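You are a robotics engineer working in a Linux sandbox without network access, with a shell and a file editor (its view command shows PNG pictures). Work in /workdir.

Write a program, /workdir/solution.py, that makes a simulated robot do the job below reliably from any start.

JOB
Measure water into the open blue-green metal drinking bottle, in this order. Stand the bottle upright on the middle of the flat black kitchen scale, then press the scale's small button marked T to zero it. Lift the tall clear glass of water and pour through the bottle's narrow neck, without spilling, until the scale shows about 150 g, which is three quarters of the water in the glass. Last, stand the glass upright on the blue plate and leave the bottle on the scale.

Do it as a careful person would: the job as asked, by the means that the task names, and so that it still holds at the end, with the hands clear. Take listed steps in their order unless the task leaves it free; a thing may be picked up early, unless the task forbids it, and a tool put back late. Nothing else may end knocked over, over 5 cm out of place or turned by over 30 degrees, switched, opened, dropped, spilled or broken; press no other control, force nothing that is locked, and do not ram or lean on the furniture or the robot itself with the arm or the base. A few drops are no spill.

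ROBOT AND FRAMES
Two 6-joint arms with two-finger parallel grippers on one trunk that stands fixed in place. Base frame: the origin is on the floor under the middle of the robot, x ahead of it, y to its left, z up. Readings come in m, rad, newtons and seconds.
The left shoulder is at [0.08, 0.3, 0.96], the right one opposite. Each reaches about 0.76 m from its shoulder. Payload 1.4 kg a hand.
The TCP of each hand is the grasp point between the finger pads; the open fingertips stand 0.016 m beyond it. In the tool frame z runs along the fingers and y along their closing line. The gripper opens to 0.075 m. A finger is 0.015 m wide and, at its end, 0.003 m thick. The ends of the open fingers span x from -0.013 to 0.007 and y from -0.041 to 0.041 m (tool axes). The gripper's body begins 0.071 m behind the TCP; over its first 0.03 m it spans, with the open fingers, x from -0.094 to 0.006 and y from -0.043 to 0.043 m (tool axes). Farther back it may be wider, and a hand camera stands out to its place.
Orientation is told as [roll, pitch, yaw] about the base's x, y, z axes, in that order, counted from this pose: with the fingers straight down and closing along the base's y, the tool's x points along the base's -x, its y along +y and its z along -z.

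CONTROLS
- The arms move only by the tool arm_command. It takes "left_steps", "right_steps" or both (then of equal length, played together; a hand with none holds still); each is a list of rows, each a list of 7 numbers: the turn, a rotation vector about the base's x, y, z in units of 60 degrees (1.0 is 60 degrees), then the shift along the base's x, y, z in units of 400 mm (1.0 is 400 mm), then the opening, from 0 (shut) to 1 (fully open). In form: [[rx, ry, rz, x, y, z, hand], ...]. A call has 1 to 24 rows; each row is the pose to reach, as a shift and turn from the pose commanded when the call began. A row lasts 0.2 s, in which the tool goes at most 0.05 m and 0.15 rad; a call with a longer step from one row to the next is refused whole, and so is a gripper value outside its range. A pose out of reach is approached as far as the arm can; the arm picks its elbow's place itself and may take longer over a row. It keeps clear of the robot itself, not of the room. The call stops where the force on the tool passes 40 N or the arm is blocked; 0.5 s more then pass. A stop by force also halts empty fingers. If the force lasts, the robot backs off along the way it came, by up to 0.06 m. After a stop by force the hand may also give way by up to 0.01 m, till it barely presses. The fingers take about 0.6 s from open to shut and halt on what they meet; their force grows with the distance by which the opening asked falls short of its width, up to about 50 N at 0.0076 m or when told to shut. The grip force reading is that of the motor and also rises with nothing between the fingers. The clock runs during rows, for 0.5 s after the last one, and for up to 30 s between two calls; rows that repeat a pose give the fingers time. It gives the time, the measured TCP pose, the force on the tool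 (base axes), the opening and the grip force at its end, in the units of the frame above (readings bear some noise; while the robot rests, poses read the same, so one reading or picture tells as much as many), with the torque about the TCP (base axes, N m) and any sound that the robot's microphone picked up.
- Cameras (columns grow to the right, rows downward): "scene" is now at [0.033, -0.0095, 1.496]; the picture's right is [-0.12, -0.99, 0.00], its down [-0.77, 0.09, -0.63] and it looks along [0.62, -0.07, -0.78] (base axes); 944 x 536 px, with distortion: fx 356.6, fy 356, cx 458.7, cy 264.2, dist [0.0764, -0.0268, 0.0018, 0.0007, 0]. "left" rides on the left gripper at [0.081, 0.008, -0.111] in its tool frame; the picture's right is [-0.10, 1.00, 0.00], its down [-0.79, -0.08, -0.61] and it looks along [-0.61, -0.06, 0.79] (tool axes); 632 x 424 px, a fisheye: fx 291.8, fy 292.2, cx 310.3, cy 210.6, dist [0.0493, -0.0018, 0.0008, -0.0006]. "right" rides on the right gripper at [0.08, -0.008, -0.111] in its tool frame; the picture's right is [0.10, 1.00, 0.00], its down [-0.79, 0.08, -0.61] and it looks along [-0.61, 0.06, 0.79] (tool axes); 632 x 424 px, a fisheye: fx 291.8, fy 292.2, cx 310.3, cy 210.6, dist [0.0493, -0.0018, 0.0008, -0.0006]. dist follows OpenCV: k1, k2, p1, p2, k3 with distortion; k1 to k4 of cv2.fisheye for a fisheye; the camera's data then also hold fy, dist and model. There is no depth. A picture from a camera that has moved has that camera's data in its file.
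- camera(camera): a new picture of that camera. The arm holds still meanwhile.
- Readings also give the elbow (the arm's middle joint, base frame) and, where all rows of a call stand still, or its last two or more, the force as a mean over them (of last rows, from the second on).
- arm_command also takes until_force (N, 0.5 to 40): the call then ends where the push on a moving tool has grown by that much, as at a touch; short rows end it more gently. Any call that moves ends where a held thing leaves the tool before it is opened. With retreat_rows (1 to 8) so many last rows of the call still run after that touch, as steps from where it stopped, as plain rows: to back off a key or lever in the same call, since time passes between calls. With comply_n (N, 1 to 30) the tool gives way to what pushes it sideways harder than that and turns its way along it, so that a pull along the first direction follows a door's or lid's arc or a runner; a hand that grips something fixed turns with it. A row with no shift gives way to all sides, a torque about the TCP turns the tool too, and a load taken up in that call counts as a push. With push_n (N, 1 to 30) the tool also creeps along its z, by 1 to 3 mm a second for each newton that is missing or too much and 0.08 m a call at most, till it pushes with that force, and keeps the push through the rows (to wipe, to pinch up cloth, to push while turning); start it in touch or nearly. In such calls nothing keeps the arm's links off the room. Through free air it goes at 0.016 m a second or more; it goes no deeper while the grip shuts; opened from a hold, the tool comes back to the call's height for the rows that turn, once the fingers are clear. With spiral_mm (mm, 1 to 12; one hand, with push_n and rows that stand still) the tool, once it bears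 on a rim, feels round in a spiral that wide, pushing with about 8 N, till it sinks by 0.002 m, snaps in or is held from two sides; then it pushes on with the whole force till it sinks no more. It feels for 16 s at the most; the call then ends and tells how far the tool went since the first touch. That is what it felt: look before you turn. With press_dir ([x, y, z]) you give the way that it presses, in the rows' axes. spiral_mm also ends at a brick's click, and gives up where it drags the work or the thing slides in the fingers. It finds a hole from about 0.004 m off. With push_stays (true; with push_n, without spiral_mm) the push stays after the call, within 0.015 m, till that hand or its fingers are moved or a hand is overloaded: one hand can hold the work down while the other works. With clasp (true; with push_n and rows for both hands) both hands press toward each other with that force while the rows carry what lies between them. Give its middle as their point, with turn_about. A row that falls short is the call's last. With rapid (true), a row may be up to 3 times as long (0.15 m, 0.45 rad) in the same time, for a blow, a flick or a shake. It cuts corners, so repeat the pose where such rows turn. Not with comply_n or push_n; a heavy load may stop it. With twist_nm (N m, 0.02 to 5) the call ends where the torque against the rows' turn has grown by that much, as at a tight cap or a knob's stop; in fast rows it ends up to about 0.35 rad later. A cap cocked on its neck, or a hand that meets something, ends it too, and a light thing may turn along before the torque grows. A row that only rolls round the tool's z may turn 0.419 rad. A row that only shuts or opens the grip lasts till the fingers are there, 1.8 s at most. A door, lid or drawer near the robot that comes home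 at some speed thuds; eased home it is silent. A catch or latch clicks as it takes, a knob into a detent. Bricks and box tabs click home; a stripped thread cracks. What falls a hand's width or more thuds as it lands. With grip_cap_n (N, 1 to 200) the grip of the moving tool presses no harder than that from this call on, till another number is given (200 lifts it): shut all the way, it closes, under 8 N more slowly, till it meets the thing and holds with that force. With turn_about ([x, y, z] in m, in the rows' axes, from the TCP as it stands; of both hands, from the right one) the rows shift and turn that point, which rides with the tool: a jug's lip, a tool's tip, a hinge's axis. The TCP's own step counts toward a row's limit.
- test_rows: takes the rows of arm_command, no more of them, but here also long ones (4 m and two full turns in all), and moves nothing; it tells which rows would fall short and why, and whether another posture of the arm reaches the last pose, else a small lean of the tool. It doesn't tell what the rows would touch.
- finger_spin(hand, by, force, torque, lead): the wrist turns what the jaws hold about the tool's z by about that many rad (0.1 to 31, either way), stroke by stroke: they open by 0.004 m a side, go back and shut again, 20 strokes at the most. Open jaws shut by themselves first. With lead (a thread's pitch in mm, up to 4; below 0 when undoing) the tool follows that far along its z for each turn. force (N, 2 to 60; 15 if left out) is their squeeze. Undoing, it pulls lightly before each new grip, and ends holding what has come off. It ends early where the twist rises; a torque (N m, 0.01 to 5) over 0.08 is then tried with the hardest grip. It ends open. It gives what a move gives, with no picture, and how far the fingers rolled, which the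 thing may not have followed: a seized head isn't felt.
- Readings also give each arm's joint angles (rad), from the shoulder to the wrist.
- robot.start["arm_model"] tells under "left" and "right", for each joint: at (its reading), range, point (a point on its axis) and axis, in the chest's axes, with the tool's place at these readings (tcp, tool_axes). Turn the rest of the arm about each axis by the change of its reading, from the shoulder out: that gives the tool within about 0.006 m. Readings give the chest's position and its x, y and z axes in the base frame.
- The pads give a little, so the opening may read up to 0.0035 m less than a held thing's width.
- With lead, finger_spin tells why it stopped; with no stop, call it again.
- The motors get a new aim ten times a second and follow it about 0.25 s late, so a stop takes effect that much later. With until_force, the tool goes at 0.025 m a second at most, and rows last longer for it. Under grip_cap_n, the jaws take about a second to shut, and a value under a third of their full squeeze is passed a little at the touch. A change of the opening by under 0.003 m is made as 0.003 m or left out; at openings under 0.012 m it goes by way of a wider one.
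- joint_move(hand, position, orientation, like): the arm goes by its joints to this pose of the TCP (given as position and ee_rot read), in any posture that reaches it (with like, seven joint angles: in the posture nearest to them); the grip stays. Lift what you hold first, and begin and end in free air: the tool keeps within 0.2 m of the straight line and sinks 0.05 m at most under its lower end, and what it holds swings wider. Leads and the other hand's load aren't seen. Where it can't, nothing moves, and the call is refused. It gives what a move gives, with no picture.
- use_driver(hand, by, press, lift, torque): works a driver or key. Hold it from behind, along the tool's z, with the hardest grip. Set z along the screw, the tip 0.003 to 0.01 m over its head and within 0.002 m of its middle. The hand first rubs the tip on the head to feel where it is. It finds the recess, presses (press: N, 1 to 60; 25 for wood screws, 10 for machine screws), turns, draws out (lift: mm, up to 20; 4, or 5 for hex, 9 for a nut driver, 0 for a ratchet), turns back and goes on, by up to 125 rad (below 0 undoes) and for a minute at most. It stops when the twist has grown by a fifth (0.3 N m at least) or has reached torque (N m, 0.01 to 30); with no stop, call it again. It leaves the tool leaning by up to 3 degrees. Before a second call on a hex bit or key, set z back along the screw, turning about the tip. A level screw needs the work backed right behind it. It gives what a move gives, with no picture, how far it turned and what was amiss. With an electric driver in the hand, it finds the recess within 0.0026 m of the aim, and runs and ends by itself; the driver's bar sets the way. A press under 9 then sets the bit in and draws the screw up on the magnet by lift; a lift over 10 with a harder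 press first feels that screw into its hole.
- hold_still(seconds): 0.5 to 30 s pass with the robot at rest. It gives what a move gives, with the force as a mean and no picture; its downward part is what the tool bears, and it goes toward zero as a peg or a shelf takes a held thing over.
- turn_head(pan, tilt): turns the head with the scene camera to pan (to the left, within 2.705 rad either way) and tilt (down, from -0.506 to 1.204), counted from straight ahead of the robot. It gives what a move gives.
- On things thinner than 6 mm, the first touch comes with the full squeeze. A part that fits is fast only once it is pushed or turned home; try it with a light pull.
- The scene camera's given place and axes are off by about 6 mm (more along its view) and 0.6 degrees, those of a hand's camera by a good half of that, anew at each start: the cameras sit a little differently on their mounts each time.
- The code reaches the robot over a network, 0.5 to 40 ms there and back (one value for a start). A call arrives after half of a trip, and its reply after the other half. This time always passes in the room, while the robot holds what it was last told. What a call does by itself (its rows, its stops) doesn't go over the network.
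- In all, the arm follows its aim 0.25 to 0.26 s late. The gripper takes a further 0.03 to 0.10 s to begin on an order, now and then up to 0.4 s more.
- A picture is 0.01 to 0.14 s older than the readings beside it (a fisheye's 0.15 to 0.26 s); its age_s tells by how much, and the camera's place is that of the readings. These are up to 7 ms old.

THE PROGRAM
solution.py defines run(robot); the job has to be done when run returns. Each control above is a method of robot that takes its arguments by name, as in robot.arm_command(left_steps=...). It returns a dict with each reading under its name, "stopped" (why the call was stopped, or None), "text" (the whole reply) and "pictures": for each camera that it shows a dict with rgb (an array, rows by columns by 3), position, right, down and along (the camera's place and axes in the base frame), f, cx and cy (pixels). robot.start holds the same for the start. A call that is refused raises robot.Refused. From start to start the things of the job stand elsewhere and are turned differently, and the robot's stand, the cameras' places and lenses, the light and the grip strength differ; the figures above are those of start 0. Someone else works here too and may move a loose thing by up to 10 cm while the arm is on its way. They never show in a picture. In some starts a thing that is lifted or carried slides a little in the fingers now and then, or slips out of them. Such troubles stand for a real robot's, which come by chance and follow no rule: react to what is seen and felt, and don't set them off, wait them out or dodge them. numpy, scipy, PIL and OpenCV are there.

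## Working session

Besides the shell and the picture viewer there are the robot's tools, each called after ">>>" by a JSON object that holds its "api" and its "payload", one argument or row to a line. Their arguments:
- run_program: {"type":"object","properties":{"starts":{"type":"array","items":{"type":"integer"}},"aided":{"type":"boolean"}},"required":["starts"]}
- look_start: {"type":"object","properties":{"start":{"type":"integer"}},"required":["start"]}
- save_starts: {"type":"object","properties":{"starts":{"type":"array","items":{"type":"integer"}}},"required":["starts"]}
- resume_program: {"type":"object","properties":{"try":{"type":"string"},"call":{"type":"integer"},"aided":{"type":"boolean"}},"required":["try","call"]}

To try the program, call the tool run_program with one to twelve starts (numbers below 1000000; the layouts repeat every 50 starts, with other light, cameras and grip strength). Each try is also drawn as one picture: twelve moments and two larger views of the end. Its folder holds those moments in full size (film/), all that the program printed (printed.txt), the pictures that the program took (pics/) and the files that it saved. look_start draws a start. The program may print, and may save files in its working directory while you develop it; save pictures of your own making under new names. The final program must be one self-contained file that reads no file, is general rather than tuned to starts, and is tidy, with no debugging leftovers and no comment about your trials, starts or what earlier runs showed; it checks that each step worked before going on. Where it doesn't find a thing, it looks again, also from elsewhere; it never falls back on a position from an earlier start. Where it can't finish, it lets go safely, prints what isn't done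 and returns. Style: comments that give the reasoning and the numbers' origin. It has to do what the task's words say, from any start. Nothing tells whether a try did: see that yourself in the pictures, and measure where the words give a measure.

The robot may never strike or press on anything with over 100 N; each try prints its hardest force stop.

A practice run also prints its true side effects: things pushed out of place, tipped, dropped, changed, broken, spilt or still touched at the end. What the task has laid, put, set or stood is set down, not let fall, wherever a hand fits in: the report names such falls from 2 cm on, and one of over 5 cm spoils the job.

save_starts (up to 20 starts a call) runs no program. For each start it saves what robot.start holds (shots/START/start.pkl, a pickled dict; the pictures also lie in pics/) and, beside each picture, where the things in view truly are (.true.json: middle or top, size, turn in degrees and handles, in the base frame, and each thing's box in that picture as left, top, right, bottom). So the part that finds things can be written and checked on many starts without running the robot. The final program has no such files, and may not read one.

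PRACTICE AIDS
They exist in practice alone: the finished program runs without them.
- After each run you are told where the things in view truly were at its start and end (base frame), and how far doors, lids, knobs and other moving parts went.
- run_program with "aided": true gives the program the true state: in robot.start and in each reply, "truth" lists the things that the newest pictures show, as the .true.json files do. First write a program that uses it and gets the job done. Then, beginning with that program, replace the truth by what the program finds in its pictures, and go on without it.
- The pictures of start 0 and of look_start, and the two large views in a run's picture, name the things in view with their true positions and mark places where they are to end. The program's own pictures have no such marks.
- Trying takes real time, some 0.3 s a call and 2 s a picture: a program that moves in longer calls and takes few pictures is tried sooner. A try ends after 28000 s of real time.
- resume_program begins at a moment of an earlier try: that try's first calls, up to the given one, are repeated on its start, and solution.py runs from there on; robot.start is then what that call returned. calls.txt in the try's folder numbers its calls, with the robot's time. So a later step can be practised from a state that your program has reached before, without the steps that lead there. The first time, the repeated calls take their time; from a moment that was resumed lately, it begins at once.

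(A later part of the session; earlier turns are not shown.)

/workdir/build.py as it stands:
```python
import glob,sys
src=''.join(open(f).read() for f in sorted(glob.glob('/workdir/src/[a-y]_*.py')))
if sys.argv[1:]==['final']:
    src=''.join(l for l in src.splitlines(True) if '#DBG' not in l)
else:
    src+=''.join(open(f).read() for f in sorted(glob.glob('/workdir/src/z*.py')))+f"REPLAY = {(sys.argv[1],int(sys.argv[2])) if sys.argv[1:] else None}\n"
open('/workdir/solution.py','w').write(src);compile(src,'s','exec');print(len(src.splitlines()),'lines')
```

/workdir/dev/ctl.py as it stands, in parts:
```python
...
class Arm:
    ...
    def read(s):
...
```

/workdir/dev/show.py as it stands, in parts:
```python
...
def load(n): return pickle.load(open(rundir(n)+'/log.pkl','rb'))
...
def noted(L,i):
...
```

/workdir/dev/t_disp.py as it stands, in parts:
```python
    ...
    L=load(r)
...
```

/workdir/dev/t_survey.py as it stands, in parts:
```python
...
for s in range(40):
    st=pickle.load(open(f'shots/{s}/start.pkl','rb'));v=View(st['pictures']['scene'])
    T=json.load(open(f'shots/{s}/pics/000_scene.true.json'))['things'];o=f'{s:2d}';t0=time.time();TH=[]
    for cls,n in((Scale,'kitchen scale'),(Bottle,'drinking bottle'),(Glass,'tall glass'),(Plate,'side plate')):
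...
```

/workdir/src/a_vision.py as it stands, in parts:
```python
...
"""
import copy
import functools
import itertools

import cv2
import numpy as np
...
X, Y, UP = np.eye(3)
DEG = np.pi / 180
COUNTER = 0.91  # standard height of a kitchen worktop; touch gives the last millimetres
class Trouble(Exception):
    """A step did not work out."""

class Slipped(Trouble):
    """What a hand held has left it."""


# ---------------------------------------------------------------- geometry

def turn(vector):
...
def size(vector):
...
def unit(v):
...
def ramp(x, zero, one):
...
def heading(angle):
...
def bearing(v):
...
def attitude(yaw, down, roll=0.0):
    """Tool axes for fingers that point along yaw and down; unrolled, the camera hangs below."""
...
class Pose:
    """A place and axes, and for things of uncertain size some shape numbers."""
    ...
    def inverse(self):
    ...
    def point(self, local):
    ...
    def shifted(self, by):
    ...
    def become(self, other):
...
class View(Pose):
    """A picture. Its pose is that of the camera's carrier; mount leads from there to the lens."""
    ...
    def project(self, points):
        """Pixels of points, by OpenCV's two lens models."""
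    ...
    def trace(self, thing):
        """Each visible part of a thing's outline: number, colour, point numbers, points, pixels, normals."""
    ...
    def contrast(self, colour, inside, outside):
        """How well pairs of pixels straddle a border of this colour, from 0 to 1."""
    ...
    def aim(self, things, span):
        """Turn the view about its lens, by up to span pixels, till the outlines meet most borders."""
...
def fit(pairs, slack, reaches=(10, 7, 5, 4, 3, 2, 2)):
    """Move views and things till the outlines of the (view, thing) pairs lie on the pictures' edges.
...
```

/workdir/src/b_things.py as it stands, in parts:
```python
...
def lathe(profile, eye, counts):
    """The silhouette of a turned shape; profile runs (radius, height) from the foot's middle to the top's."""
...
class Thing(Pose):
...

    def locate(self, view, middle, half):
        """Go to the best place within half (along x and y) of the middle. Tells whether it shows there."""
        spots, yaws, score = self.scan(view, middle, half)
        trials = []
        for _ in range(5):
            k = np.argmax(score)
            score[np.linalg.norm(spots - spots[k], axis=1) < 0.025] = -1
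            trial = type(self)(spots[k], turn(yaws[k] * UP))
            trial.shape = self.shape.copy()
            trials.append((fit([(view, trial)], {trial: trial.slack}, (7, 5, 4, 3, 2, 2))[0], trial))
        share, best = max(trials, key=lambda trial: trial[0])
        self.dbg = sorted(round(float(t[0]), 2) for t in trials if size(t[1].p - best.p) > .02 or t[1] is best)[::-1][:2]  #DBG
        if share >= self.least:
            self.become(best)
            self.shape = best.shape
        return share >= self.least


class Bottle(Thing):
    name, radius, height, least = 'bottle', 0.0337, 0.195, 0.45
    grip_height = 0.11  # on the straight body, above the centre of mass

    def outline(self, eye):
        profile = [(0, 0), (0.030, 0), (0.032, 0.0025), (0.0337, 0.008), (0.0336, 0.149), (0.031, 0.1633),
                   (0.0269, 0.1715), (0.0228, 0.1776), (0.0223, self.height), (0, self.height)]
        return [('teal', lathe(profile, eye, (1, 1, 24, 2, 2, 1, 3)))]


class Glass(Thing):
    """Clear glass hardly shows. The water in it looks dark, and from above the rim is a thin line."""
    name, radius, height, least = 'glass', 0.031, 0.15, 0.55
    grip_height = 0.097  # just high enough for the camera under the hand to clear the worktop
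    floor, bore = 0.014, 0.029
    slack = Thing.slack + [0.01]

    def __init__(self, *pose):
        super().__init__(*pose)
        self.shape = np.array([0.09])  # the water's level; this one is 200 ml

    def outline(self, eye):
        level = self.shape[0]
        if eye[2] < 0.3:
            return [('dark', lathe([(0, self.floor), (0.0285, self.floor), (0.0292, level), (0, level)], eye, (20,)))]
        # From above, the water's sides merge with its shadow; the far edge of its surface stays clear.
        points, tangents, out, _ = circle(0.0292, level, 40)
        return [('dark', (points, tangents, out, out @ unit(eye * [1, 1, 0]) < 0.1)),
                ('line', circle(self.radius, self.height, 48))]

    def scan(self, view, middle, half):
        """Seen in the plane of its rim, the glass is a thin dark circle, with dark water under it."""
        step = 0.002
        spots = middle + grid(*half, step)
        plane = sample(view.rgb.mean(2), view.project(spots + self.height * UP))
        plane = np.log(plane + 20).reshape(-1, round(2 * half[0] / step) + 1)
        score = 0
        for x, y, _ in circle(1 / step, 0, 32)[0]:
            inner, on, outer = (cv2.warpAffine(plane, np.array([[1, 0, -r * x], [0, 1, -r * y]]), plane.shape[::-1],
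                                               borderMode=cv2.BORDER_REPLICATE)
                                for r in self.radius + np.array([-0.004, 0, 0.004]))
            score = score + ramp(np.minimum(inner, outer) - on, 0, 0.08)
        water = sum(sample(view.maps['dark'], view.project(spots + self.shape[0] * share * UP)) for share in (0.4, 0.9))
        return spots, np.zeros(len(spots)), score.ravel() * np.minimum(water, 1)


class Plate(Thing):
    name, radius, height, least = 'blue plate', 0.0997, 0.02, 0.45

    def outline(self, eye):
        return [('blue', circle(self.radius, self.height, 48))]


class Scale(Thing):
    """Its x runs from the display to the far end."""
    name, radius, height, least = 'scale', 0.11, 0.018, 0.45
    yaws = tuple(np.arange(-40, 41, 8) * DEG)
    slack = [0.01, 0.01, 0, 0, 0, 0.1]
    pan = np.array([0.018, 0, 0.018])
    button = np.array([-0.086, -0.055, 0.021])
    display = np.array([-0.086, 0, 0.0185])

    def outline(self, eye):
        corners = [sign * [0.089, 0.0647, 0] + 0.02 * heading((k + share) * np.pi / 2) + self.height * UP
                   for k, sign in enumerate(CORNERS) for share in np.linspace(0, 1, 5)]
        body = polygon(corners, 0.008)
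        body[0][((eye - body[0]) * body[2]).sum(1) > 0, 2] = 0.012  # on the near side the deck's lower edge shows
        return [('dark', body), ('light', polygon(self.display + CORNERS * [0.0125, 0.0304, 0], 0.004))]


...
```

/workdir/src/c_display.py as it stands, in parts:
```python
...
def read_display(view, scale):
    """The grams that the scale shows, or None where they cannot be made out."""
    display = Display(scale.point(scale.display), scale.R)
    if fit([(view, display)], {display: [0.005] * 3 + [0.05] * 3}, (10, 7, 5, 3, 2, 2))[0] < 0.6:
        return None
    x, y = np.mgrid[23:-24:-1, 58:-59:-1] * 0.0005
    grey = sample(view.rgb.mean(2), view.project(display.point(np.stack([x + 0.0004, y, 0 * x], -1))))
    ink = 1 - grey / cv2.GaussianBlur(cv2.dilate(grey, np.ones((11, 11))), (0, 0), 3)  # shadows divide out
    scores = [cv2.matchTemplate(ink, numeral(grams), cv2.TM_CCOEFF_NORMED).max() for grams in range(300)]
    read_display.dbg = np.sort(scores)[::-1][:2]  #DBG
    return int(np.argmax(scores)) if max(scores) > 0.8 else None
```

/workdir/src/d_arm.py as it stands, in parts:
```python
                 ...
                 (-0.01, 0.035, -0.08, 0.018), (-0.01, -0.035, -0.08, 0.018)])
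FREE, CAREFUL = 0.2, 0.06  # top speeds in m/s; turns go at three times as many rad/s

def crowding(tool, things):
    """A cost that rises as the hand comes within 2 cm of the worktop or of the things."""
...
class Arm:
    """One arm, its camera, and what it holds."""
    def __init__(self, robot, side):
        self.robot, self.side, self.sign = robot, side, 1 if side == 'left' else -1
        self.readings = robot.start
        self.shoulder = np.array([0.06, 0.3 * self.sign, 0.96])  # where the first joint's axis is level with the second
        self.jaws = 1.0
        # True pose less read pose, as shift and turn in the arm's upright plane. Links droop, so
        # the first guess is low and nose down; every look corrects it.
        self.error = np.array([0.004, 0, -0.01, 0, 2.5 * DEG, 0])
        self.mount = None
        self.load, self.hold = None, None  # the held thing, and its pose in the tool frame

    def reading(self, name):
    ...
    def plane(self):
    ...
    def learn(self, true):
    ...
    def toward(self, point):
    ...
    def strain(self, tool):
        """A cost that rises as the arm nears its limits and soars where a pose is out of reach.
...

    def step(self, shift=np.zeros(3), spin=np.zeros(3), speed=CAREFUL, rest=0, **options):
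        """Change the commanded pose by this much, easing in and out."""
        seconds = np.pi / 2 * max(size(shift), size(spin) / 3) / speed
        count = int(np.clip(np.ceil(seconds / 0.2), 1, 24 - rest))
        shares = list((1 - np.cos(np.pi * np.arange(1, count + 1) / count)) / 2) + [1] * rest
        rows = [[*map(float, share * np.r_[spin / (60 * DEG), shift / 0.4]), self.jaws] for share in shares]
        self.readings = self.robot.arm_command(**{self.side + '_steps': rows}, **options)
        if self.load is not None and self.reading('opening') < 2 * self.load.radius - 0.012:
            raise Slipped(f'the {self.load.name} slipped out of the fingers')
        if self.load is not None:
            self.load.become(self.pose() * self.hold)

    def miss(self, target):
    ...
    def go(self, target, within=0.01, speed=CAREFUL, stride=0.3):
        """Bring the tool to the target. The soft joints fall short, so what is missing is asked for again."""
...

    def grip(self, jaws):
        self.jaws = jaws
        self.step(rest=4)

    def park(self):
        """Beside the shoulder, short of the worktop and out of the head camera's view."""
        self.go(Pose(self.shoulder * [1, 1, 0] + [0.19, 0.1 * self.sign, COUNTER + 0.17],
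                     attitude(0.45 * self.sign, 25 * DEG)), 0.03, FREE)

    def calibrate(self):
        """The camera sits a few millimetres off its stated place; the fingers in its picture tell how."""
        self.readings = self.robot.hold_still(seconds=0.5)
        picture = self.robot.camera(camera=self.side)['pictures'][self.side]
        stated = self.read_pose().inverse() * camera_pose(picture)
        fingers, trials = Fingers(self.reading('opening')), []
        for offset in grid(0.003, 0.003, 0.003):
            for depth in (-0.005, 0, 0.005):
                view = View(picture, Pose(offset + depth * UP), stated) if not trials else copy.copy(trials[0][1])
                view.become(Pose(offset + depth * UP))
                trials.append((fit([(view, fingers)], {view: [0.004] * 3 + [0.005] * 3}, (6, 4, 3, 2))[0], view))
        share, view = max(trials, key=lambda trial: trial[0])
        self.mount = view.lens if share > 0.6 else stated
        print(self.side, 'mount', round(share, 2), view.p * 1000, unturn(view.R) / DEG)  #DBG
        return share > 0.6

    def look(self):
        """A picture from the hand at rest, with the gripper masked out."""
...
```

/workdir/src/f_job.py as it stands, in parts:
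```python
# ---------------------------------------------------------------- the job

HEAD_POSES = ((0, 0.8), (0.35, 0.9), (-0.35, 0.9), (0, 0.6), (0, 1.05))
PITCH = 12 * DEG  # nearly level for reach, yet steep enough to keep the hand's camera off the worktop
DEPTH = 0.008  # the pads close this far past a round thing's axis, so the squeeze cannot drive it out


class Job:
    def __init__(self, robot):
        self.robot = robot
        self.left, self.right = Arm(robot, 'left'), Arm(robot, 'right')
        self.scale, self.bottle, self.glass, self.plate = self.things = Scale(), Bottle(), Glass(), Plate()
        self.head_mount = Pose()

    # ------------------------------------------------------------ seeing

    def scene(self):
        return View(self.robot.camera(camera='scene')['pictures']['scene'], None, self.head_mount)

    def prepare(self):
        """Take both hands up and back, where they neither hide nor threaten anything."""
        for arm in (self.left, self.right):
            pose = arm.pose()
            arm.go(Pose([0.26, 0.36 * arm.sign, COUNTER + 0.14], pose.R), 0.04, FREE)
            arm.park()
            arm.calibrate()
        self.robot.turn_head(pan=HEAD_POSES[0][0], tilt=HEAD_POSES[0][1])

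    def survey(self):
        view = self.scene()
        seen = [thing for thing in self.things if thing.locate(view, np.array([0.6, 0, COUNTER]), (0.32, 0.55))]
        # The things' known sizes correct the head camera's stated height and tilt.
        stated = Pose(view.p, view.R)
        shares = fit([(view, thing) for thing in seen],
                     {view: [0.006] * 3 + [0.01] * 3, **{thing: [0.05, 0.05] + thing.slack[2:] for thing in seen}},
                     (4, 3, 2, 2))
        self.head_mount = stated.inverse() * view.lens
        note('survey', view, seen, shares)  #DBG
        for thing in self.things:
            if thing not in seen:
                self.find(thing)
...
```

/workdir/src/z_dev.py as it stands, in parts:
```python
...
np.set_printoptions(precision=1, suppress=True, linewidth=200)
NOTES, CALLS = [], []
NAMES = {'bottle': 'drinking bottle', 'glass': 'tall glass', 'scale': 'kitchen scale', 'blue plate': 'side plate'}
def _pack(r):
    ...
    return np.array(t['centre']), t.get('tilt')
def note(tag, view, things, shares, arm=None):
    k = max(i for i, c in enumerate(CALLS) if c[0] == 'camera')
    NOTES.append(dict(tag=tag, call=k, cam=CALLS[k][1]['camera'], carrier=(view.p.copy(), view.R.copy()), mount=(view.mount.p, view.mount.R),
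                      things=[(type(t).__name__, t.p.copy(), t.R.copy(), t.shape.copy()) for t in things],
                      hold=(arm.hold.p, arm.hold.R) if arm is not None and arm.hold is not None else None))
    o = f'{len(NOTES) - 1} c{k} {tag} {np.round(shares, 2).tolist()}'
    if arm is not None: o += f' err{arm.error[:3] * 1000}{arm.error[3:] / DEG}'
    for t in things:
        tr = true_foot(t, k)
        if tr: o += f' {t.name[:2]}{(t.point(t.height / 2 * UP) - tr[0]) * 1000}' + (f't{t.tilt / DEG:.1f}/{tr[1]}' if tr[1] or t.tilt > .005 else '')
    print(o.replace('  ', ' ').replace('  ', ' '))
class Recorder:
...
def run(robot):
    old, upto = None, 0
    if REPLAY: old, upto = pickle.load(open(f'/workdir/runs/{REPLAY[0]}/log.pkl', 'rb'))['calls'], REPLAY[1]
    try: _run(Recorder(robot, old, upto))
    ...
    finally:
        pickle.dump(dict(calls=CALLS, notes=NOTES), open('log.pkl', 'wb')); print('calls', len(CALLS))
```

```bash
cd /workdir && python3 - <<'EOF'
def sub(p,*pairs):
    s=open(p).read()
    for a,b in pairs:
        assert s.count(a)==1,(p,a,s.count(a));s=s.replace(a,b)
    open(p,'w').write(s)
sub('src/a_vision.py',("import copy\n","import contextlib\nimport copy\n"),("import itertools\n","import itertools\nimport time\n"),
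("""class Slipped(Trouble):
    \"\"\"What a hand held has left it.\"\"\"


""",""))
sub('src/b_things.py',
('''    def locate(self, view, middle, half):
        """Go to the best place within half (along x and y) of the middle. Tells whether it shows there."""
''','''    def search(self, view, middle, half):
        """The share of outline found at the best place within half (along x and y) of the middle, and a twin there."""
'''),
('''        if share >= self.least:
            self.become(best)
            self.shape = best.shape
        return share >= self.least
''','''        return share, best

    def locate(self, view, middle, half):
        """Go to the place that a search finds. Tells whether there is one."""
        share, twin = self.search(view, middle, half)
        if share >= self.least:
            self.become(twin)
            self.shape = twin.shape
        return share >= self.least

    def bears(self, thing, within):
        """Whether the thing stands that near to this one's seat."""
        return size(thing.p - self.point(self.seat)) < within
'''),
("grip_height = 0.11  # on","grip_height = 0.12  # on"),
("grip_height = 0.097","grip_height = 0.106"),
('''            return [('dark', lathe([(0, self.floor), (0.0285, self.floor), (0.0292, level), (0, level)], eye, (20,)))]
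''','''            shear = np.array([X, Y, np.r_[-self.R[2, :2] / self.R[2, 2], 1]])  # keeps the surface level in a tilted glass
            points, tangents, out, shown = lathe([(0, self.floor), (0.0285, self.floor), (0.0292, level), (0, level)],
                                                 np.linalg.solve(shear, eye), (20,))
            return [('dark', (points @ shear.T, tangents @ shear.T, out, shown))]
'''),
('''        return spots, np.zeros(len(spots)), score.ravel() * np.minimum(water, 1)
''','''        return spots, np.zeros(len(spots)), score.ravel() * np.minimum(water, 1)

    def slide(self, view):
        """How far along its axis the water line shows from where it should."""
        offsets = np.arange(-0.03, 0.012, 0.0005)
        _, colour, _, points, _, normals = next(view.trace(self))
        line = np.abs((points - self.point(self.shape[0] * UP))[:, 2]) < 0.0005
        uv = view.project(points[line] + offsets[:, None, None] * self.R[:, 2])
        score = view.contrast(colour, uv - 2 * normals[line], uv + 2 * normals[line]).mean(1)
        self.dbg = round(float(score.max()), 2), round(offsets[np.argmax(score)] * 1000, 1)  #DBG
        return offsets[np.argmax(score)] if score.max() > 0.25 else 0
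'''),
("'blue plate', 0.0997, 0.02, 0.45\n","'blue plate', 0.0997, 0.02, 0.45\n    seat = np.array([0, 0, 0.006])\n"),
("    pan = np.array([0.018, 0, 0.018])","    seat = np.array([0.018, 0, 0.018])  # the middle of the pan"),
)
sub('src/c_display.py',("    if fit([(view, display)]","    view.aim([display], 20)\n    if fit([(view, display)]"),("(10, 7, 5, 3, 2, 2)","(8, 5, 3, 2, 2)"))
sub('src/d_arm.py',
("FREE, CAREFUL = 0.2, 0.06","FREE, CAREFUL = 0.2, 0.08"),
('''        # True pose less read pose, as shift and turn in the arm's upright plane. Links droop, so
        # the first guess is low and nose down; every look corrects it.
        self.error = np.array([0.004, 0, -0.01, 0, 2.5 * DEG, 0])
        self.mount = None
        self.load, self.hold = None, None  # the held thing, and its pose in the tool frame
''','''        self.parked = False
        self.error = np.zeros(6)  # true less read pose, as shift and turn in the arm's upright plane
        self.mount = None  # the camera's pose in the tool frame
        self.load, self.hold, self.width = None, None, 0  # the held thing, its pose in the tool frame, the opening
'''),
("rest=0, **options):","rest=0):"),
('''rows}, **options)
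        if self.load is not None and self.reading('opening') < 2 * self.load.radius - 0.012:
            raise Slipped(f'the {self.load.name} slipped out of the fingers')
        if self.load is not None:
            self.load.become(self.pose() * self.hold)
''','''rows})
        self.parked = False
        if self.load and self.reading('opening') < self.width - 0.004:
            name, self.load = self.load.name, None
            raise Trouble(f'the {name} slipped out of the fingers')
        if self.load:
            self.load.become(self.pose() * self.hold)
        if self.readings['stopped']:
            raise Trouble(self.readings['stopped'])
'''),
('''    def grip(self, jaws):
''','''    def sink(self, target, pace, patience):
        """Go down over the target till something bears the tool. Tells how far above the target that is.

        The force reading is mostly friction, so touch is told by the tool no longer following. Friction
        alone also holds it for a few steps, so a halt well above the target has to last twice as long.
        """
        halted = 0
        for _ in range(30):
            (shift, spin), before = self.miss(target), self.pose().p[2]
            steer = halted < 2  # what is in touch is not to be dragged
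            self.step(steer * shift * [1, 1, 0] - pace * UP, steer * spin)
            halted = halted + 1 if before - self.pose().p[2] < pace / 3 else 0
            gap = self.pose().p[2] - target.p[2]
            self.dbg = getattr(self, 'dbg', [])[-9:] + [round(gap * 1000)]  #DBG
            if halted >= patience * (1 if gap < 2 * pace else 2):
                print(' sank', self.dbg)  #DBG
                return gap
        raise Trouble('the hand met nothing on its way down')

    def grip(self, jaws):
'''),
('''                     attitude(0.45 * self.sign, 25 * DEG)), 0.03, FREE)
''','''                     attitude(0.45 * self.sign, 25 * DEG)), 0.03, FREE)
        self.parked = True

    def back_off(self):
        """Draw the fingers straight back, clear of what stands between them, as far as the arm allows."""
        pose = self.pose()
        ways = [pose.shifted(back * (0.2 * UP - heading(bearing(pose.R[:, 2])))) for back in (0.12, 0.09, 0.06)]
        self.go(next((way for way in ways if self.strain(way) < 1), ways[-1]), 0.012, CAREFUL, 0.05)
'''),
('''        self.readings = self.robot.hold_still(seconds=0.5)
        picture = self''','''        picture = self'''),
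('''        self.readings = self.robot.hold_still(seconds=0.5)
        view = View''','''        time.sleep(0.25)  # a picture is up to that much older than the readings
        view = View'''),
)
open('src/f_job.py','w').write('''# ---------------------------------------------------------------- the job

GRAMS = 150
HEAD_POSES = ((0, 0.8), (0.35, 0.9), (-0.35, 0.9), (0, 0.6), (0, 1.05))
WORKTOP = np.array([0.6, 0, COUNTER]), (0.32, 0.55)  # middle and half sizes of what the arms can reach
PITCH = 8 * DEG  # nearly level for reach, yet steep enough to keep the hand's camera off the worktop
CLEARANCE = 0.03  # under what is carried: more than the arm's error and sag, and little to fall
FLOW = 9.3 / DEG  # grams that leave the glass for each rad of tilt, between 65 and 85 degrees


class Job:
    def __init__(self, robot):
        self.robot = robot
        self.left, self.right = Arm(robot, 'left'), Arm(robot, 'right')
        self.scale, self.plate, self.bottle, self.glass = self.things = Scale(), Plate(), Bottle(), Glass()
        self.bases = {self.bottle: self.scale, self.glass: self.plate}
        self.head_mount = None
        self.home = None  # where the load was taken from
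        self.zeroed, self.grams = False, 0
        self.extra_height = 0  # of the lip over the mouth

    # ------------------------------------------------------------ seeing

    def scene(self):
        return View(self.robot.camera(camera='scene')['pictures']['scene'], None, self.head_mount or Pose())

    def survey(self):
        """Find all four things afresh, if need be with the head turned other ways."""
        missing = list(self.things)
        for pan, tilt in HEAD_POSES:
            self.robot.turn_head(pan=pan, tilt=tilt)
            view, seen = self.scene(), []
            for thing in list(missing):
                base = self.bases.get(thing)
                on_base = base and base not in missing and thing.locate(view, base.point(base.seat), (0.07, 0.07))
                if on_base or thing.locate(view, *WORKTOP):
                    missing.remove(thing)
                    seen.append(thing)
            if seen and not self.head_mount:  # the things' known sizes correct the camera's stated height and tilt
                stated = view.lens
                slack = {thing: [0.05, 0.05] + thing.slack[2:] for thing in seen}
                fit([(view, thing) for thing in seen], {view: [0.006] * 3 + [0.01] * 3, **slack}, (4, 3, 2, 2))
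                self.head_mount = stated.inverse() * view.lens
            note('survey', view, seen, [t.dbg for t in self.things])  #DBG
            if not missing:
                break
        if (pan, tilt) != HEAD_POSES[0]:
            self.robot.turn_head(pan=HEAD_POSES[0][0], tilt=HEAD_POSES[0][1])
        if missing:
            raise Trouble(f'the {missing[0].name} is not to be seen standing')

    def follow(self, thing):
        """See with the head whether a thing is still 'there', was 'moved' (it is then followed) or is 'hidden'."""
        view = self.scene()
        share, twin = thing.search(view, thing.p, (0.13, 0.13))
        note('follow', view, [twin], thing.dbg)  #DBG
        if size(twin.p - thing.p) < 0.012 and share > 0.3:  # a hand may cover half of it
            return 'there'
        if share < thing.least:
            return 'hidden'
        thing.become(twin)
        return 'moved'

    def expect(self, thing):
        if self.follow(thing) == 'moved':
            raise Trouble(f'the {thing.name} was moved')

    def sight(self, arm, thing, others=(), span=12):
        """Learn from the hand's camera where the hand is beside a thing; the others steady the fit."""
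        view, others = arm.look(), copy.deepcopy(list(others))
        if arm.load is self.glass and self.glass.tilt < 50 * DEG:
            self.check_grip(view)
        view.aim([thing], span)
        slack = {view: [0.012] * 3 + [0.03] * 3, **{other: other.slack for other in others}}
        shares = fit([(view, each) for each in [thing] + others], slack, (12, 10, 7, 5, 3, 2, 2))
        if shares[0] < thing.least:  #DBG
            note('LOST', view, [thing] + others, shares, arm)  #DBG
        if shares[0] < thing.least:
            raise Trouble(f'the {arm.side} hand does not see the {thing.name} where it should be')
        arm.learn(view)
        note('sight', view, [thing] + others, shares, arm)  #DBG

    def check_grip(self, view):
        """Follow the glass where it has slid in the fingers."""
        arm = self.right
        self.glass.become(view * arm.hold)
        slide = self.glass.slide(view)
        print(' slide', self.glass.dbg, end=' ')  #DBG
        if abs(slide) > 0.002:
            arm.hold = arm.hold * Pose(slide * UP)
        # Lower down, the rim would be too near the fingers to keep them off the bottle.
        if arm.hold.inverse().p[2] > self.glass.grip_height + 0.007:
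            raise Trouble('the glass slid in the fingers')

    def weigh(self):
        """The grams on the display, as the left hand sees them."""
        for _ in range(3):
            view = self.left.look()
            grams = read_display(view, self.scale)
            note('weigh', view, [self.scale], [-1 if grams is None else grams], self.right if self.right.load else None, True)  #DBG
            if grams is not None:
                return grams
        raise Trouble('the display cannot be read')

    # ------------------------------------------------------------ taking and setting down

    def pick(self, arm, thing):
        """Take a standing thing from the side and lift it clear."""
        def stand_off(yaw, back):
            return Pose(thing.p + (thing.grip_height + 0.2 * back) * UP - back * heading(yaw), attitude(yaw, PITCH))

        def cost(yaw):
            poses = [stand_off(yaw, back) for back in (0, 0.06, 0.12)]
            return abs(yaw - straight) + sum(arm.strain(pose) + crowding(pose, others) for pose in poses)

        others = [other for other in self.things if other is not thing]
        straight = arm.toward(thing.p)
        yaw = min(straight + np.arange(-75, 76, 15) * DEG, key=cost)
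        print('pick', thing.name, 'yaw off', round((yaw - straight) / DEG), 'cost', round(cost(yaw), 2))  #DBG
        # The first halt is far enough off to spare a thing that was meanwhile moved toward the hand.
        arm.jaws = 1.0
        arm.go(stand_off(yaw, 0.16 if arm.strain(stand_off(yaw, 0.16)) < 1 else 0.12), 0.012, FREE)
        self.expect(thing)
        landmarks = [self.bottle] if thing is self.glass else []
        self.sight(arm, thing, landmarks, 60)
        for back in (0.115, 0.075, 0.04, 0):
            arm.go(stand_off(yaw, back), 0.003)
            if back > 0.1:
                self.expect(thing)
            self.sight(arm, thing, landmarks, 16)
        arm.go(stand_off(yaw, 0), 0.002)
        arm.grip(0.0)
        if abs(arm.reading('opening') - 2 * thing.radius) > 0.005:
            raise Trouble(f'the fingers missed the {thing.name}')
        # The pads centre it between them.
        self.home = Pose(thing.p, turn(yaw * UP))
        hold = arm.pose().inverse() * self.home
        axis = unit(hold.R[:, 2] * [1, 0, 1])
        arm.hold = Pose(hold.p * [1, 0, 1], np.array([np.cross(Y, axis), Y, axis]).T)
        arm.load, arm.width = thing, arm.reading('opening')
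        note('held', arm.look(), [thing], [], arm)  #DBG
        # Short strides let the soft joints take up the weight before the foot can drag.
        self.carry(arm, self.home.shifted(CLEARANCE * UP), 0.008, 0.02)

    def carry(self, arm, pose, within=0.005, stride=0.08):
        """Bring the load to a pose."""
        ok = arm.go(pose * arm.hold.inverse(), within, CAREFUL, stride)
        if not ok: print(' short', arm.miss(pose * arm.hold.inverse())[0] * 1000, arm.miss(pose * arm.hold.inverse())[1] / DEG)  #DBG
        return ok

    def let_go(self, arm, place):
        """Lower the load till it stands at the place, and only then open."""
        arm.sink(place * arm.hold.inverse(), 0.006, 4)
        arm.load = None
        arm.grip(1.0)

    def stand(self, arm, near, far):
        """Stand the load on its base. From near to far of the right shoulder, its place shifts 2 cm that way."""
        def place():
            seat = base.point(base.seat)
            short = 0.02 * ramp(size((seat - self.right.shoulder)[:2]), near, far)
            return Pose(seat - short * heading(self.right.toward(seat)), turn(arm.toward(seat) * UP))

        base = self.bases[arm.load]
        self.follow(base)
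        for _ in range(3):
            over = place().shifted(CLEARANCE * UP)
            if arm.load.p[2] < over.p[2] - 0.005:  # rise before crossing the base's edge
                self.carry(arm, Pose(arm.load.p * [1, 1, 0] + over.p[2] * UP, turn(bearing(arm.load.R[:, 0]) * UP)), 0.008)
            self.carry(arm, over)
            note('over', arm.look(), [arm.load, base], [], arm)  #DBG
            if self.follow(base) == 'there':
                if size((arm.load.p - place().p)[:2]) > 0.015:
                    raise Trouble(f'the {base.name} is out of reach')
                return self.let_go(arm, place())
        raise Trouble(f'the {base.name} is not to be seen under the hand')

    def clear(self):
        """Put back what a hand still holds and take both hands out of the way."""
        for arm in (self.right, self.left):
            if arm.load:
                with contextlib.suppress(Trouble):
                    self.carry(arm, self.home.shifted(CLEARANCE * UP))
                    self.let_go(arm, self.home)
            if arm.load:  # the way back is barred: stand it where it is
                with contextlib.suppress(Trouble):
                    self.let_go(arm, Pose(arm.load.p * [1, 1, 0] + COUNTER * UP, self.home.R))
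            if not arm.parked and not arm.load:
                with contextlib.suppress(Trouble):
                    if arm.jaws < 1:
                        arm.grip(1.0)
                    arm.back_off()
                    arm.park()

    # ------------------------------------------------------------ the scale

    def press_button(self):
        """Press T with the tips of the shut left fingers."""
        arm, tip = self.left, np.array([0.002, 0, 0.016])
        button = self.scale.point(self.scale.button)

        def over(R, height):
            return Pose(button + height * UP - R @ tip, R)

        def cost(choice):
            yaw, down, roll = choice
            pose = over(attitude(straight + yaw, down, roll), 0)
            return (abs(yaw) + abs(down - 55 * DEG) + 0.2 * abs(roll) + arm.strain(pose.shifted(0.02 * UP))
                    + 2 * crowding(pose, [self.bottle, self.glass]))

        straight = arm.toward(button)
        yaw, down, roll = choice = min(itertools.product(np.array([-20, 0, 20]) * DEG, np.arange(25, 66, 10) * DEG,
                                                         np.arange(-90, 91, 45) * DEG), key=cost)
        print('press', np.array(choice) / DEG, round(cost(choice), 2))  #DBG
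        R, back = attitude(straight + yaw, down, roll), -heading(straight + yaw)
        arm.jaws = 0.0
        arm.go(over(R, 0.07).shifted(0.07 * back), 0.015, FREE)
        self.expect(self.scale)
        for height, span in ((0.06, 40), (0.03, 12), (0.018, 8)):
            arm.go(over(R, height), 0.003)
            self.sight(arm, self.scale, [self.bottle], span)
        arm.sink(over(R, 0), 0.004, 4)
        arm.go(over(R, 0.05), 0.01)
        arm.go(over(R, 0.09).shifted(0.08 * back), 0.02, FREE)

    def watch(self):
        """Hold the left camera where it reads the display, with the fingers well under the pouring hand."""
        arm = self.left
        line = arm.toward(self.bottle.p)
        lens = self.bottle.p * [1, 1, 0] + (COUNTER + 0.19) * UP - 0.265 * heading(line + 8 * DEG)
        # Rolled on its side, the camera's wide angle runs upright and it looks 37 degrees left of the fingers.
        R = attitude(line - 30 * DEG, 18 * DEG, -90 * DEG)
        target = Pose(lens - R @ arm.mount.p, R)
        print('watch', round(arm.strain(target), 2))  #DBG
        arm.jaws = 0.0
        arm.go(target, 0.01, FREE)
        self.sight(arm, self.bottle, [self.scale], 40)

    def zero(self):
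        self.press_button()
        self.watch()
        if self.weigh() > 1:
            raise Trouble('the scale did not go to zero')
        self.zeroed = True

    # ------------------------------------------------------------ pouring

    def pour_pose(self, yaw, spin, tilt):
        """The glass's pose at a tilt to the left. Its lip comes over the mouth by 56 degrees, before water runs.

        The hand is swung round the glass's axis by spin, which lifts the lower finger's root off the
        bottle; without that the lip has to stay higher. The lip stops short of the mouth's middle by about
        what the stream is thrown forward.
        """
        R = turn(yaw * UP) @ turn(-tilt * X) @ turn(spin * UP)
        far, late = ramp(tilt, 56 * DEG, 25 * DEG), ramp(tilt, 62 * DEG, 80 * DEG)
        height = 0.027 - 0.006 * spin / (25 * DEG) - 0.003 * late + 0.005 * far + self.extra_height
        lip = (self.bottle.point((self.bottle.height + height) * UP) - 0.06 * far * heading(yaw)
               - (0.004 + 0.002 * late + 0.08 * far) * heading(yaw + 90 * DEG))
        return Pose(lip - R @ (self.glass.radius * heading(90 * DEG - spin) + self.glass.height * UP), R)

    def pour(self):
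        """Bring the glass to the bottle, pour, and set it upright again beside the bottle."""
        arm = self.right

        def cost(choice):
            tools = [self.pour_pose(straight + choice[0], choice[1], tilt * DEG) * arm.hold.inverse() for tilt in (25, 56, 82)]
            return abs(choice[0]) + 2 * (25 * DEG - choice[1]) + sum(map(arm.strain, tools))

        self.expect(self.bottle)
        straight = arm.toward(self.bottle.p)
        swing, spin = choice = min(itertools.product(np.arange(-10, 21, 5) * DEG, np.arange(0, 26, 5) * DEG), key=cost)
        print('pour', np.array(choice) / DEG, round(cost(choice), 2))  #DBG
        pose = functools.partial(self.pour_pose, straight + swing, spin)
        beside = pose(0)
        self.carry(arm, Pose(beside.p * [1, 1, 0] + (COUNTER + CLEARANCE) * UP, beside.R), 0.01)
        self.sight(arm, self.bottle, [self.scale], 60)
        full, before = self.glass.shape[0], self.grams
        # Water runs once its level surface reaches the lip.
        onset = np.arctan((self.glass.height - full) / self.glass.bore) if not before else 64 * DEG + before / FLOW
        try:
            for tilt in (20 * DEG, 42 * DEG):
                self.carry(arm, pose(tilt), 0.006)
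                self.sight(arm, self.bottle, [self.scale], 16)
            for _ in range(4):
                self.carry(arm, pose(57 * DEG), 0.003)
                self.sight(arm, self.bottle, [self.scale], 8)
                if size(arm.miss(pose(57 * DEG) * arm.hold.inverse())[0]) < 0.004:
                    break
            else:
                raise Trouble('the lip does not come to rest over the mouth')
            self.tip(pose, onset)
        finally:
            for tilt in (55, 30, 0):
                if arm.load and self.glass.tilt > tilt * DEG:
                    self.carry(arm, pose(tilt * DEG), 0.012, 0.15)
        self.grams = self.weigh()  # with the glass away, nothing but the water weighs
        self.glass.shape[0] = full - (self.grams - before) * 1e-6 / (np.pi * self.glass.bore ** 2)
        self.extra_height += 0.004  # if that is too little, the glass may have weighed on the bottle

    def tip(self, pose, onset):
        """Tilt on in small steps till the display shows the amount."""
        arm, tilt, grams = self.right, 57 * DEG, self.grams
        while grams < GRAMS - 3:
            # Stream and display lag by some 30 g, so the last third is poured step by step with a wait.
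            steady = grams > GRAMS - 60
            if tilt < onset - 3 * DEG:
                tilt += 3 * DEG
            else:
                tilt += min(2 * DEG, 0.9 * (GRAMS - grams) / FLOW)
            if tilt > 90 * DEG or (tilt - onset) * FLOW > grams - self.grams + 80:
                raise Trouble('the scale does not show the water that should have run')
            arm.step(*arm.miss(pose(tilt) * arm.hold.inverse()))
            print(f' tilt {tilt / DEG:.1f}/{self.glass.tilt / DEG:.1f}', end=' ')  #DBG
            grams = self.weigh()
            if grams > GRAMS - 60 and tilt > onset - 3 * DEG:
                self.sight(arm, self.bottle, [self.scale], 6)
                for _ in range(6):
                    time.sleep(0.3)
                    last, grams = grams, self.weigh()
                    if grams - last < 3:
                        break

    # ------------------------------------------------------------ the steps in their order

    def prepare(self):
        """Take both hands up and back, where they neither hide nor threaten anything."""
        for arm in (self.left, self.right):
            pose = arm.pose()
            arm.go(Pose([0.25, pose.p[1], COUNTER + 0.15], pose.R), 0.04, FREE)
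            arm.park()
            arm.calibrate()

    def undone(self):
        steps = (('stand the bottle on the scale', self.scale.bears(self.bottle, 0.03)),
                 ('zero the scale', self.zeroed),
                 (f'pour {GRAMS} g', self.grams >= GRAMS - 5),
                 ('stand the glass on the blue plate', self.plate.bears(self.glass, 0.045)))
        return [step for step, done in steps if not done]

    def work(self):
        """Do the next steps, up to where a hand has set something down."""
        if not self.scale.bears(self.bottle, 0.03):
            self.pick(self.left, self.bottle)
            return self.stand(self.left, 0.66, 0.72)  # the pouring arm has to reach high over it
        if not self.zeroed:
            self.zero()
        elif self.grams < GRAMS - 5:
            self.watch()
            self.grams = self.weigh()
        self.pick(self.right, self.glass)
        for _ in range(3):
            if self.grams < GRAMS - 5:
                self.pour()
        self.stand(self.right, 0.68, 0.74)


def run(robot):
    job = Job(robot)
    job.prepare()
    for _ in range(12):
        try:
            job.survey()
            if not job.undone():
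                return print(f'Done: the scale shows {job.grams} g.')
            job.work()
        except (Trouble, robot.Refused) as trouble:
            print(f'Trouble: {trouble}.')
        job.clear()
    print('Not done:', ', '.join(job.undone()))
''')
sub('src/f_job.py',("            steady = grams > GRAMS - 60\n",""))
sub('src/z_dev.py',("def note(tag, view, things, shares, arm=None):","def note(tag, view, things, shares, arm=None, brief=False):"),
("""    o = f'{len(NOTES) - 1} c{k} {tag} {np.round(shares, 2).tolist()}'
    if arm is not None: o += f' err{arm.error[:3] * 1000}{arm.error[3:] / DEG}'
    for t in things:
""","""    o = f'{len(NOTES) - 1} c{k} {tag} ' + str([s if isinstance(s, list) else round(float(s), 2) for s in shares]).replace(' ', '')
    if arm is not None and not brief: o += f' err{arm.error[:3] * 1000}{arm.error[3:] / DEG}'
    if arm is not None and arm.load:
        arm.load.become(arm.pose() * arm.hold)
        things = [t for t in things if t is not arm.load][:0 if brief else 1] + [arm.load]
    for t in things:
"""),
("    print(o.replace(","    print(o.replace('[ ', '[').replace("),
("print('calls', len(CALLS))","print('calls', len(CALLS), 'wall', round(sum(c[2].get('wall', 0) for c in CALLS)), 'began', time.strftime('%H:%M:%S', time.gmtime(T0)), 'ended', time.strftime('%H:%M:%S', time.gmtime()))"),
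("NOTES, CALLS = [], []","NOTES, CALLS, T0 = [], [], time.time()"))
EOF
python3 build.py && cat > dev/t_plan.py <<'EOF'
import sys;sys.path.insert(0,'dev')
from lib import *
class Rb: pass
class Stop(Exception): pass
def stop(*a,**k): raise Stop
import builtins,io,contextlib
for s in (0,4,5,6,10,11,14,17,19,22,29,32,33,37,39):
    r=Rb();r.start=pickle.load(open(f'shots/{s}/start.pkl','rb'));j=Job(r)
    T={t['name']:t for t in json.load(open(f'shots/{s}/pics/000_scene.true.json'))['things']}
    for th,n in((j.scale,'kitchen scale'),(j.bottle,'drinking bottle'),(j.glass,'tall glass')): th.p=np.r_[T[n]['centre'][:2],.91]
    j.plate.p=j.scale.p+[.125,-.19,0];j.expect=lambda t:0
    for a in(j.left,j.right): a.go=stop;a.mount=Pose([.08,0,-.111])
    f=io.StringIO()
    def tr(g,*a):
        try:
            with contextlib.redirect_stdout(f): g(*a)
        except Stop: pass
    tr(j.pick,j.left,j.bottle);seat=j.scale.point(j.scale.seat);j.bottle.p=seat-.02*ramp(size((seat-j.right.shoulder)[:2]),.66,.72)*heading(j.right.toward(seat));tr(j.press_button);tr(j.watch);tr(j.pick,j.right,j.glass)
    j.right.hold=Pose([0,0,.106],attitude(0,PITCH)).inverse();tr(j.pour);print(s,j.scale.p[:2],f.getvalue().replace('\n',' | '))
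EOF
python3 dev/t_plan.py; python3 dev/t_disp.py | cut -c1-22 | paste - - - - ; cat > dev/t_hold.py <<'EOF'
import sys;sys.path.insert(0,'dev')
from show import *
for r,ii in((8,(24,25,26,29,32,35)),(10,(27,28,29))):
  L=load(r);lev=noted(L,24)[1][0].shape[0]
  for i in ii:
    v,T=noted(L,i);H=Pose(*L['notes'][24]['hold']);o=f"{r} {L['notes'][i]['tag']:7s}"
    for dz in(0,.006,.02):
        g=Glass();g.become(v*H*Pose([0,0,dz]));g.shape[0]=lev;g.slide(v);o+=f' {g.dbg[0]} {g.dbg[1]} |'
    print(o)
EOF
python3 dev/t_hold.py
```

```text
1107 lines
0 [0.68 0.05] pick bottle yaw off 0 cost 0.0 | press [ 0. 45.  0.] 0.18 | watch 0.0 | pick glass yaw off 0 cost 0.2 | pour [0. 0.] 2.67 | 
4 [ 0.58 -0.1 ] pick bottle yaw off 0 cost 0.0 | press [ 0. 45. 45.] 0.34 | watch 0.0 | pick glass yaw off -15 cost 0.46 | pour [ 0. 25.] 0.0 | 
5 [0.58 0.05] pick bottle yaw off 0 cost 0.0 | press [ 0. 55.  0.] 0.0 | watch 0.0 | pick glass yaw off 0 cost 0.2 | pour [ 0. 15.] 0.35 | 
6 [ 0.53 -0.05] pick bottle yaw off 0 cost 0.0 | press [ 0. 55.  0.] 0.0 | watch 0.0 | pick glass yaw off -15 cost 0.7 | pour [ 0. 25.] 0.0 | 
10 [ 0.58 -0.1 ] pick bottle yaw off 0 cost 0.0 | press [ 0. 45. 45.] 0.34 | watch 0.0 | pick glass yaw off 15 cost 0.5 | pour [ 0. 25.] 0.0 | 
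11 [ 0.53 -0.05] pick bottle yaw off 0 cost 0.0 | press [ 0. 55.  0.] 0.0 | watch 0.0 | pick glass yaw off 15 cost 0.58 | pour [ 0. 25.] 0.0 | 
14 [0.58 0.  ] pick bottle yaw off 0 cost 0.0 | press [ 0. 55.  0.] 0.0 | watch 0.0 | pick glass yaw off 0 cost 0.2 | pour [ 0. 20.] 0.17 | 
17 [0.53 0.  ] pick bottle yaw off 0 cost 0.0 | press [  0.  55. -45.] 0.16 | watch 0.0 | pick glass yaw off 0 cost 0.2 | pour [ 0. 25.] 0.0 | 
19 [ 0.53 -0.05] pick bottle yaw off 0 cost 0.0 | press [ 0. 55.  0.] 0.0 | watch 0.0 | pick glass yaw off 0 cost 0.2 | pour [ 0. 25.] 0.0 | 
22 [ 0.58 -0.1 ] pick bottle yaw off 0 cost 0.0 | press [ 0. 45. 45.] 0.34 | watch 0.0 | pick glass yaw off 0 cost 0.2 | pour [ 0. 25.] 0.0 | 
29 [ 0.58 -0.05] pick bottle yaw off 0 cost 0.0 | press [ 0. 45.  0.] 0.17 | watch 0.0 | pick glass yaw off 15 cost 0.46 | pour [ 0. 25.] 0.0 | 
32 [ 0.68 -0.05] pick bottle yaw off 0 cost 0.0 | press [  0.  35. -45.] 0.51 | watch 0.0 | pick glass yaw off 0 cost 0.2 | pour [0. 5.] 0.72 | 
33 [0.53 0.  ] pick bottle yaw off 0 cost 0.0 | press [ 0. 55.  0.] 0.0 | watch 0.0 | pick glass yaw off -15 cost 0.71 | pour [ 0. 25.] 0.0 | 
37 [0.68 0.05] pick bottle yaw off 0 cost 0.0 | press [ 0. 45.  0.] 0.18 | watch 0.0 | pick glass yaw off 0 cost 0.2 | pour [0. 0.] 2.67 | 
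39 [ 0.53 -0.05] pick bottle yaw off 0 cost 0.0 | press [ 0. 55.  0.] 0.0 | watch 0.0 | pick glass yaw off 15 cost 0.59 | pour [ 0. 25.] 0.0 | 
0: ok 0.97/0.040 ok 0.	0: ok 0.96/0.038 ok 0.	101: ok 0.96/0.030 ok 	35: ok 0.96/0.036 ok 0
62: ok 0.95/0.022 ok 0	102: ok 0.96/0.029 ok 	111: ok 0.96/0.079 ok 	126: ok 0.96/0.021 ok 
176: ok 0.96/0.022 ok 	175: ok 0.96/0.027 ok 	142: ok 0.97/0.058 ok 	124: ok 0.86/0.063 ok 
124: ok 0.95/0.063 ok 	124: ok 0.93/0.066 ok 	0: ok 0.97/0.039 ok 0.	0: ok 0.97/0.044 ok 0.
3: ok 0.96/0.052 ok 0.	249: ok 0.96/0.026 ok 	152: ok 0.96/0.023 ok 	239: ok 0.96/0.025 ok 
140: None 0.38/0.000 N	164: None 0.47/0.004 N	0: ok 0.97/0.041 ok 0.	4: ok 0.97/0.143 ok 0.
10: ok 0.96/0.037 ok 0	16: ok 0.96/0.025 ok 0	37: ok 0.96/0.039 ok 0	54: ok 0.96/0.032 ok 0
84: ok 0.97/0.021 ok 0	96: ok 0.97/0.024 ok 0	119: ok 0.96/0.026 ok 	141: ok 0.96/0.081 ok 
204: ok 0.96/0.029 ok 	83: ok 0.97/0.025 ok 0	119: ok 0.97/0.028 ok 	141: ok 0.97/0.066 ok 
8 hold    0.37 0.5 | 0.37 -5.5 | 0.37 -19.5 |
8 hold    0.39 0.0 | 0.39 -6.0 | 0.4 -20.0 |
8 tilt15  0.67 0.0 | 0.66 -6.0 | 0.66 -20.0 |
8 tilt30  0.68 -0.5 | 0.68 -6.5 | 0.68 -20.5 |
8 tilt45  0.74 -0.5 | 0.74 -6.5 | 0.74 -20.5 |
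8 tilt55  0.36 -1.0 | 0.36 -7.0 | 0.35 -21.0 |
10 r15     0.74 0.0 | 0.73 -6.0 | 0.73 -20.0 |
10 r35     0.76 -0.5 | 0.76 -6.5 | 0.76 -20.5 |
10 r56     0.28 0.5 | 0.28 -5.5 | 0.31 -19.5 |
```

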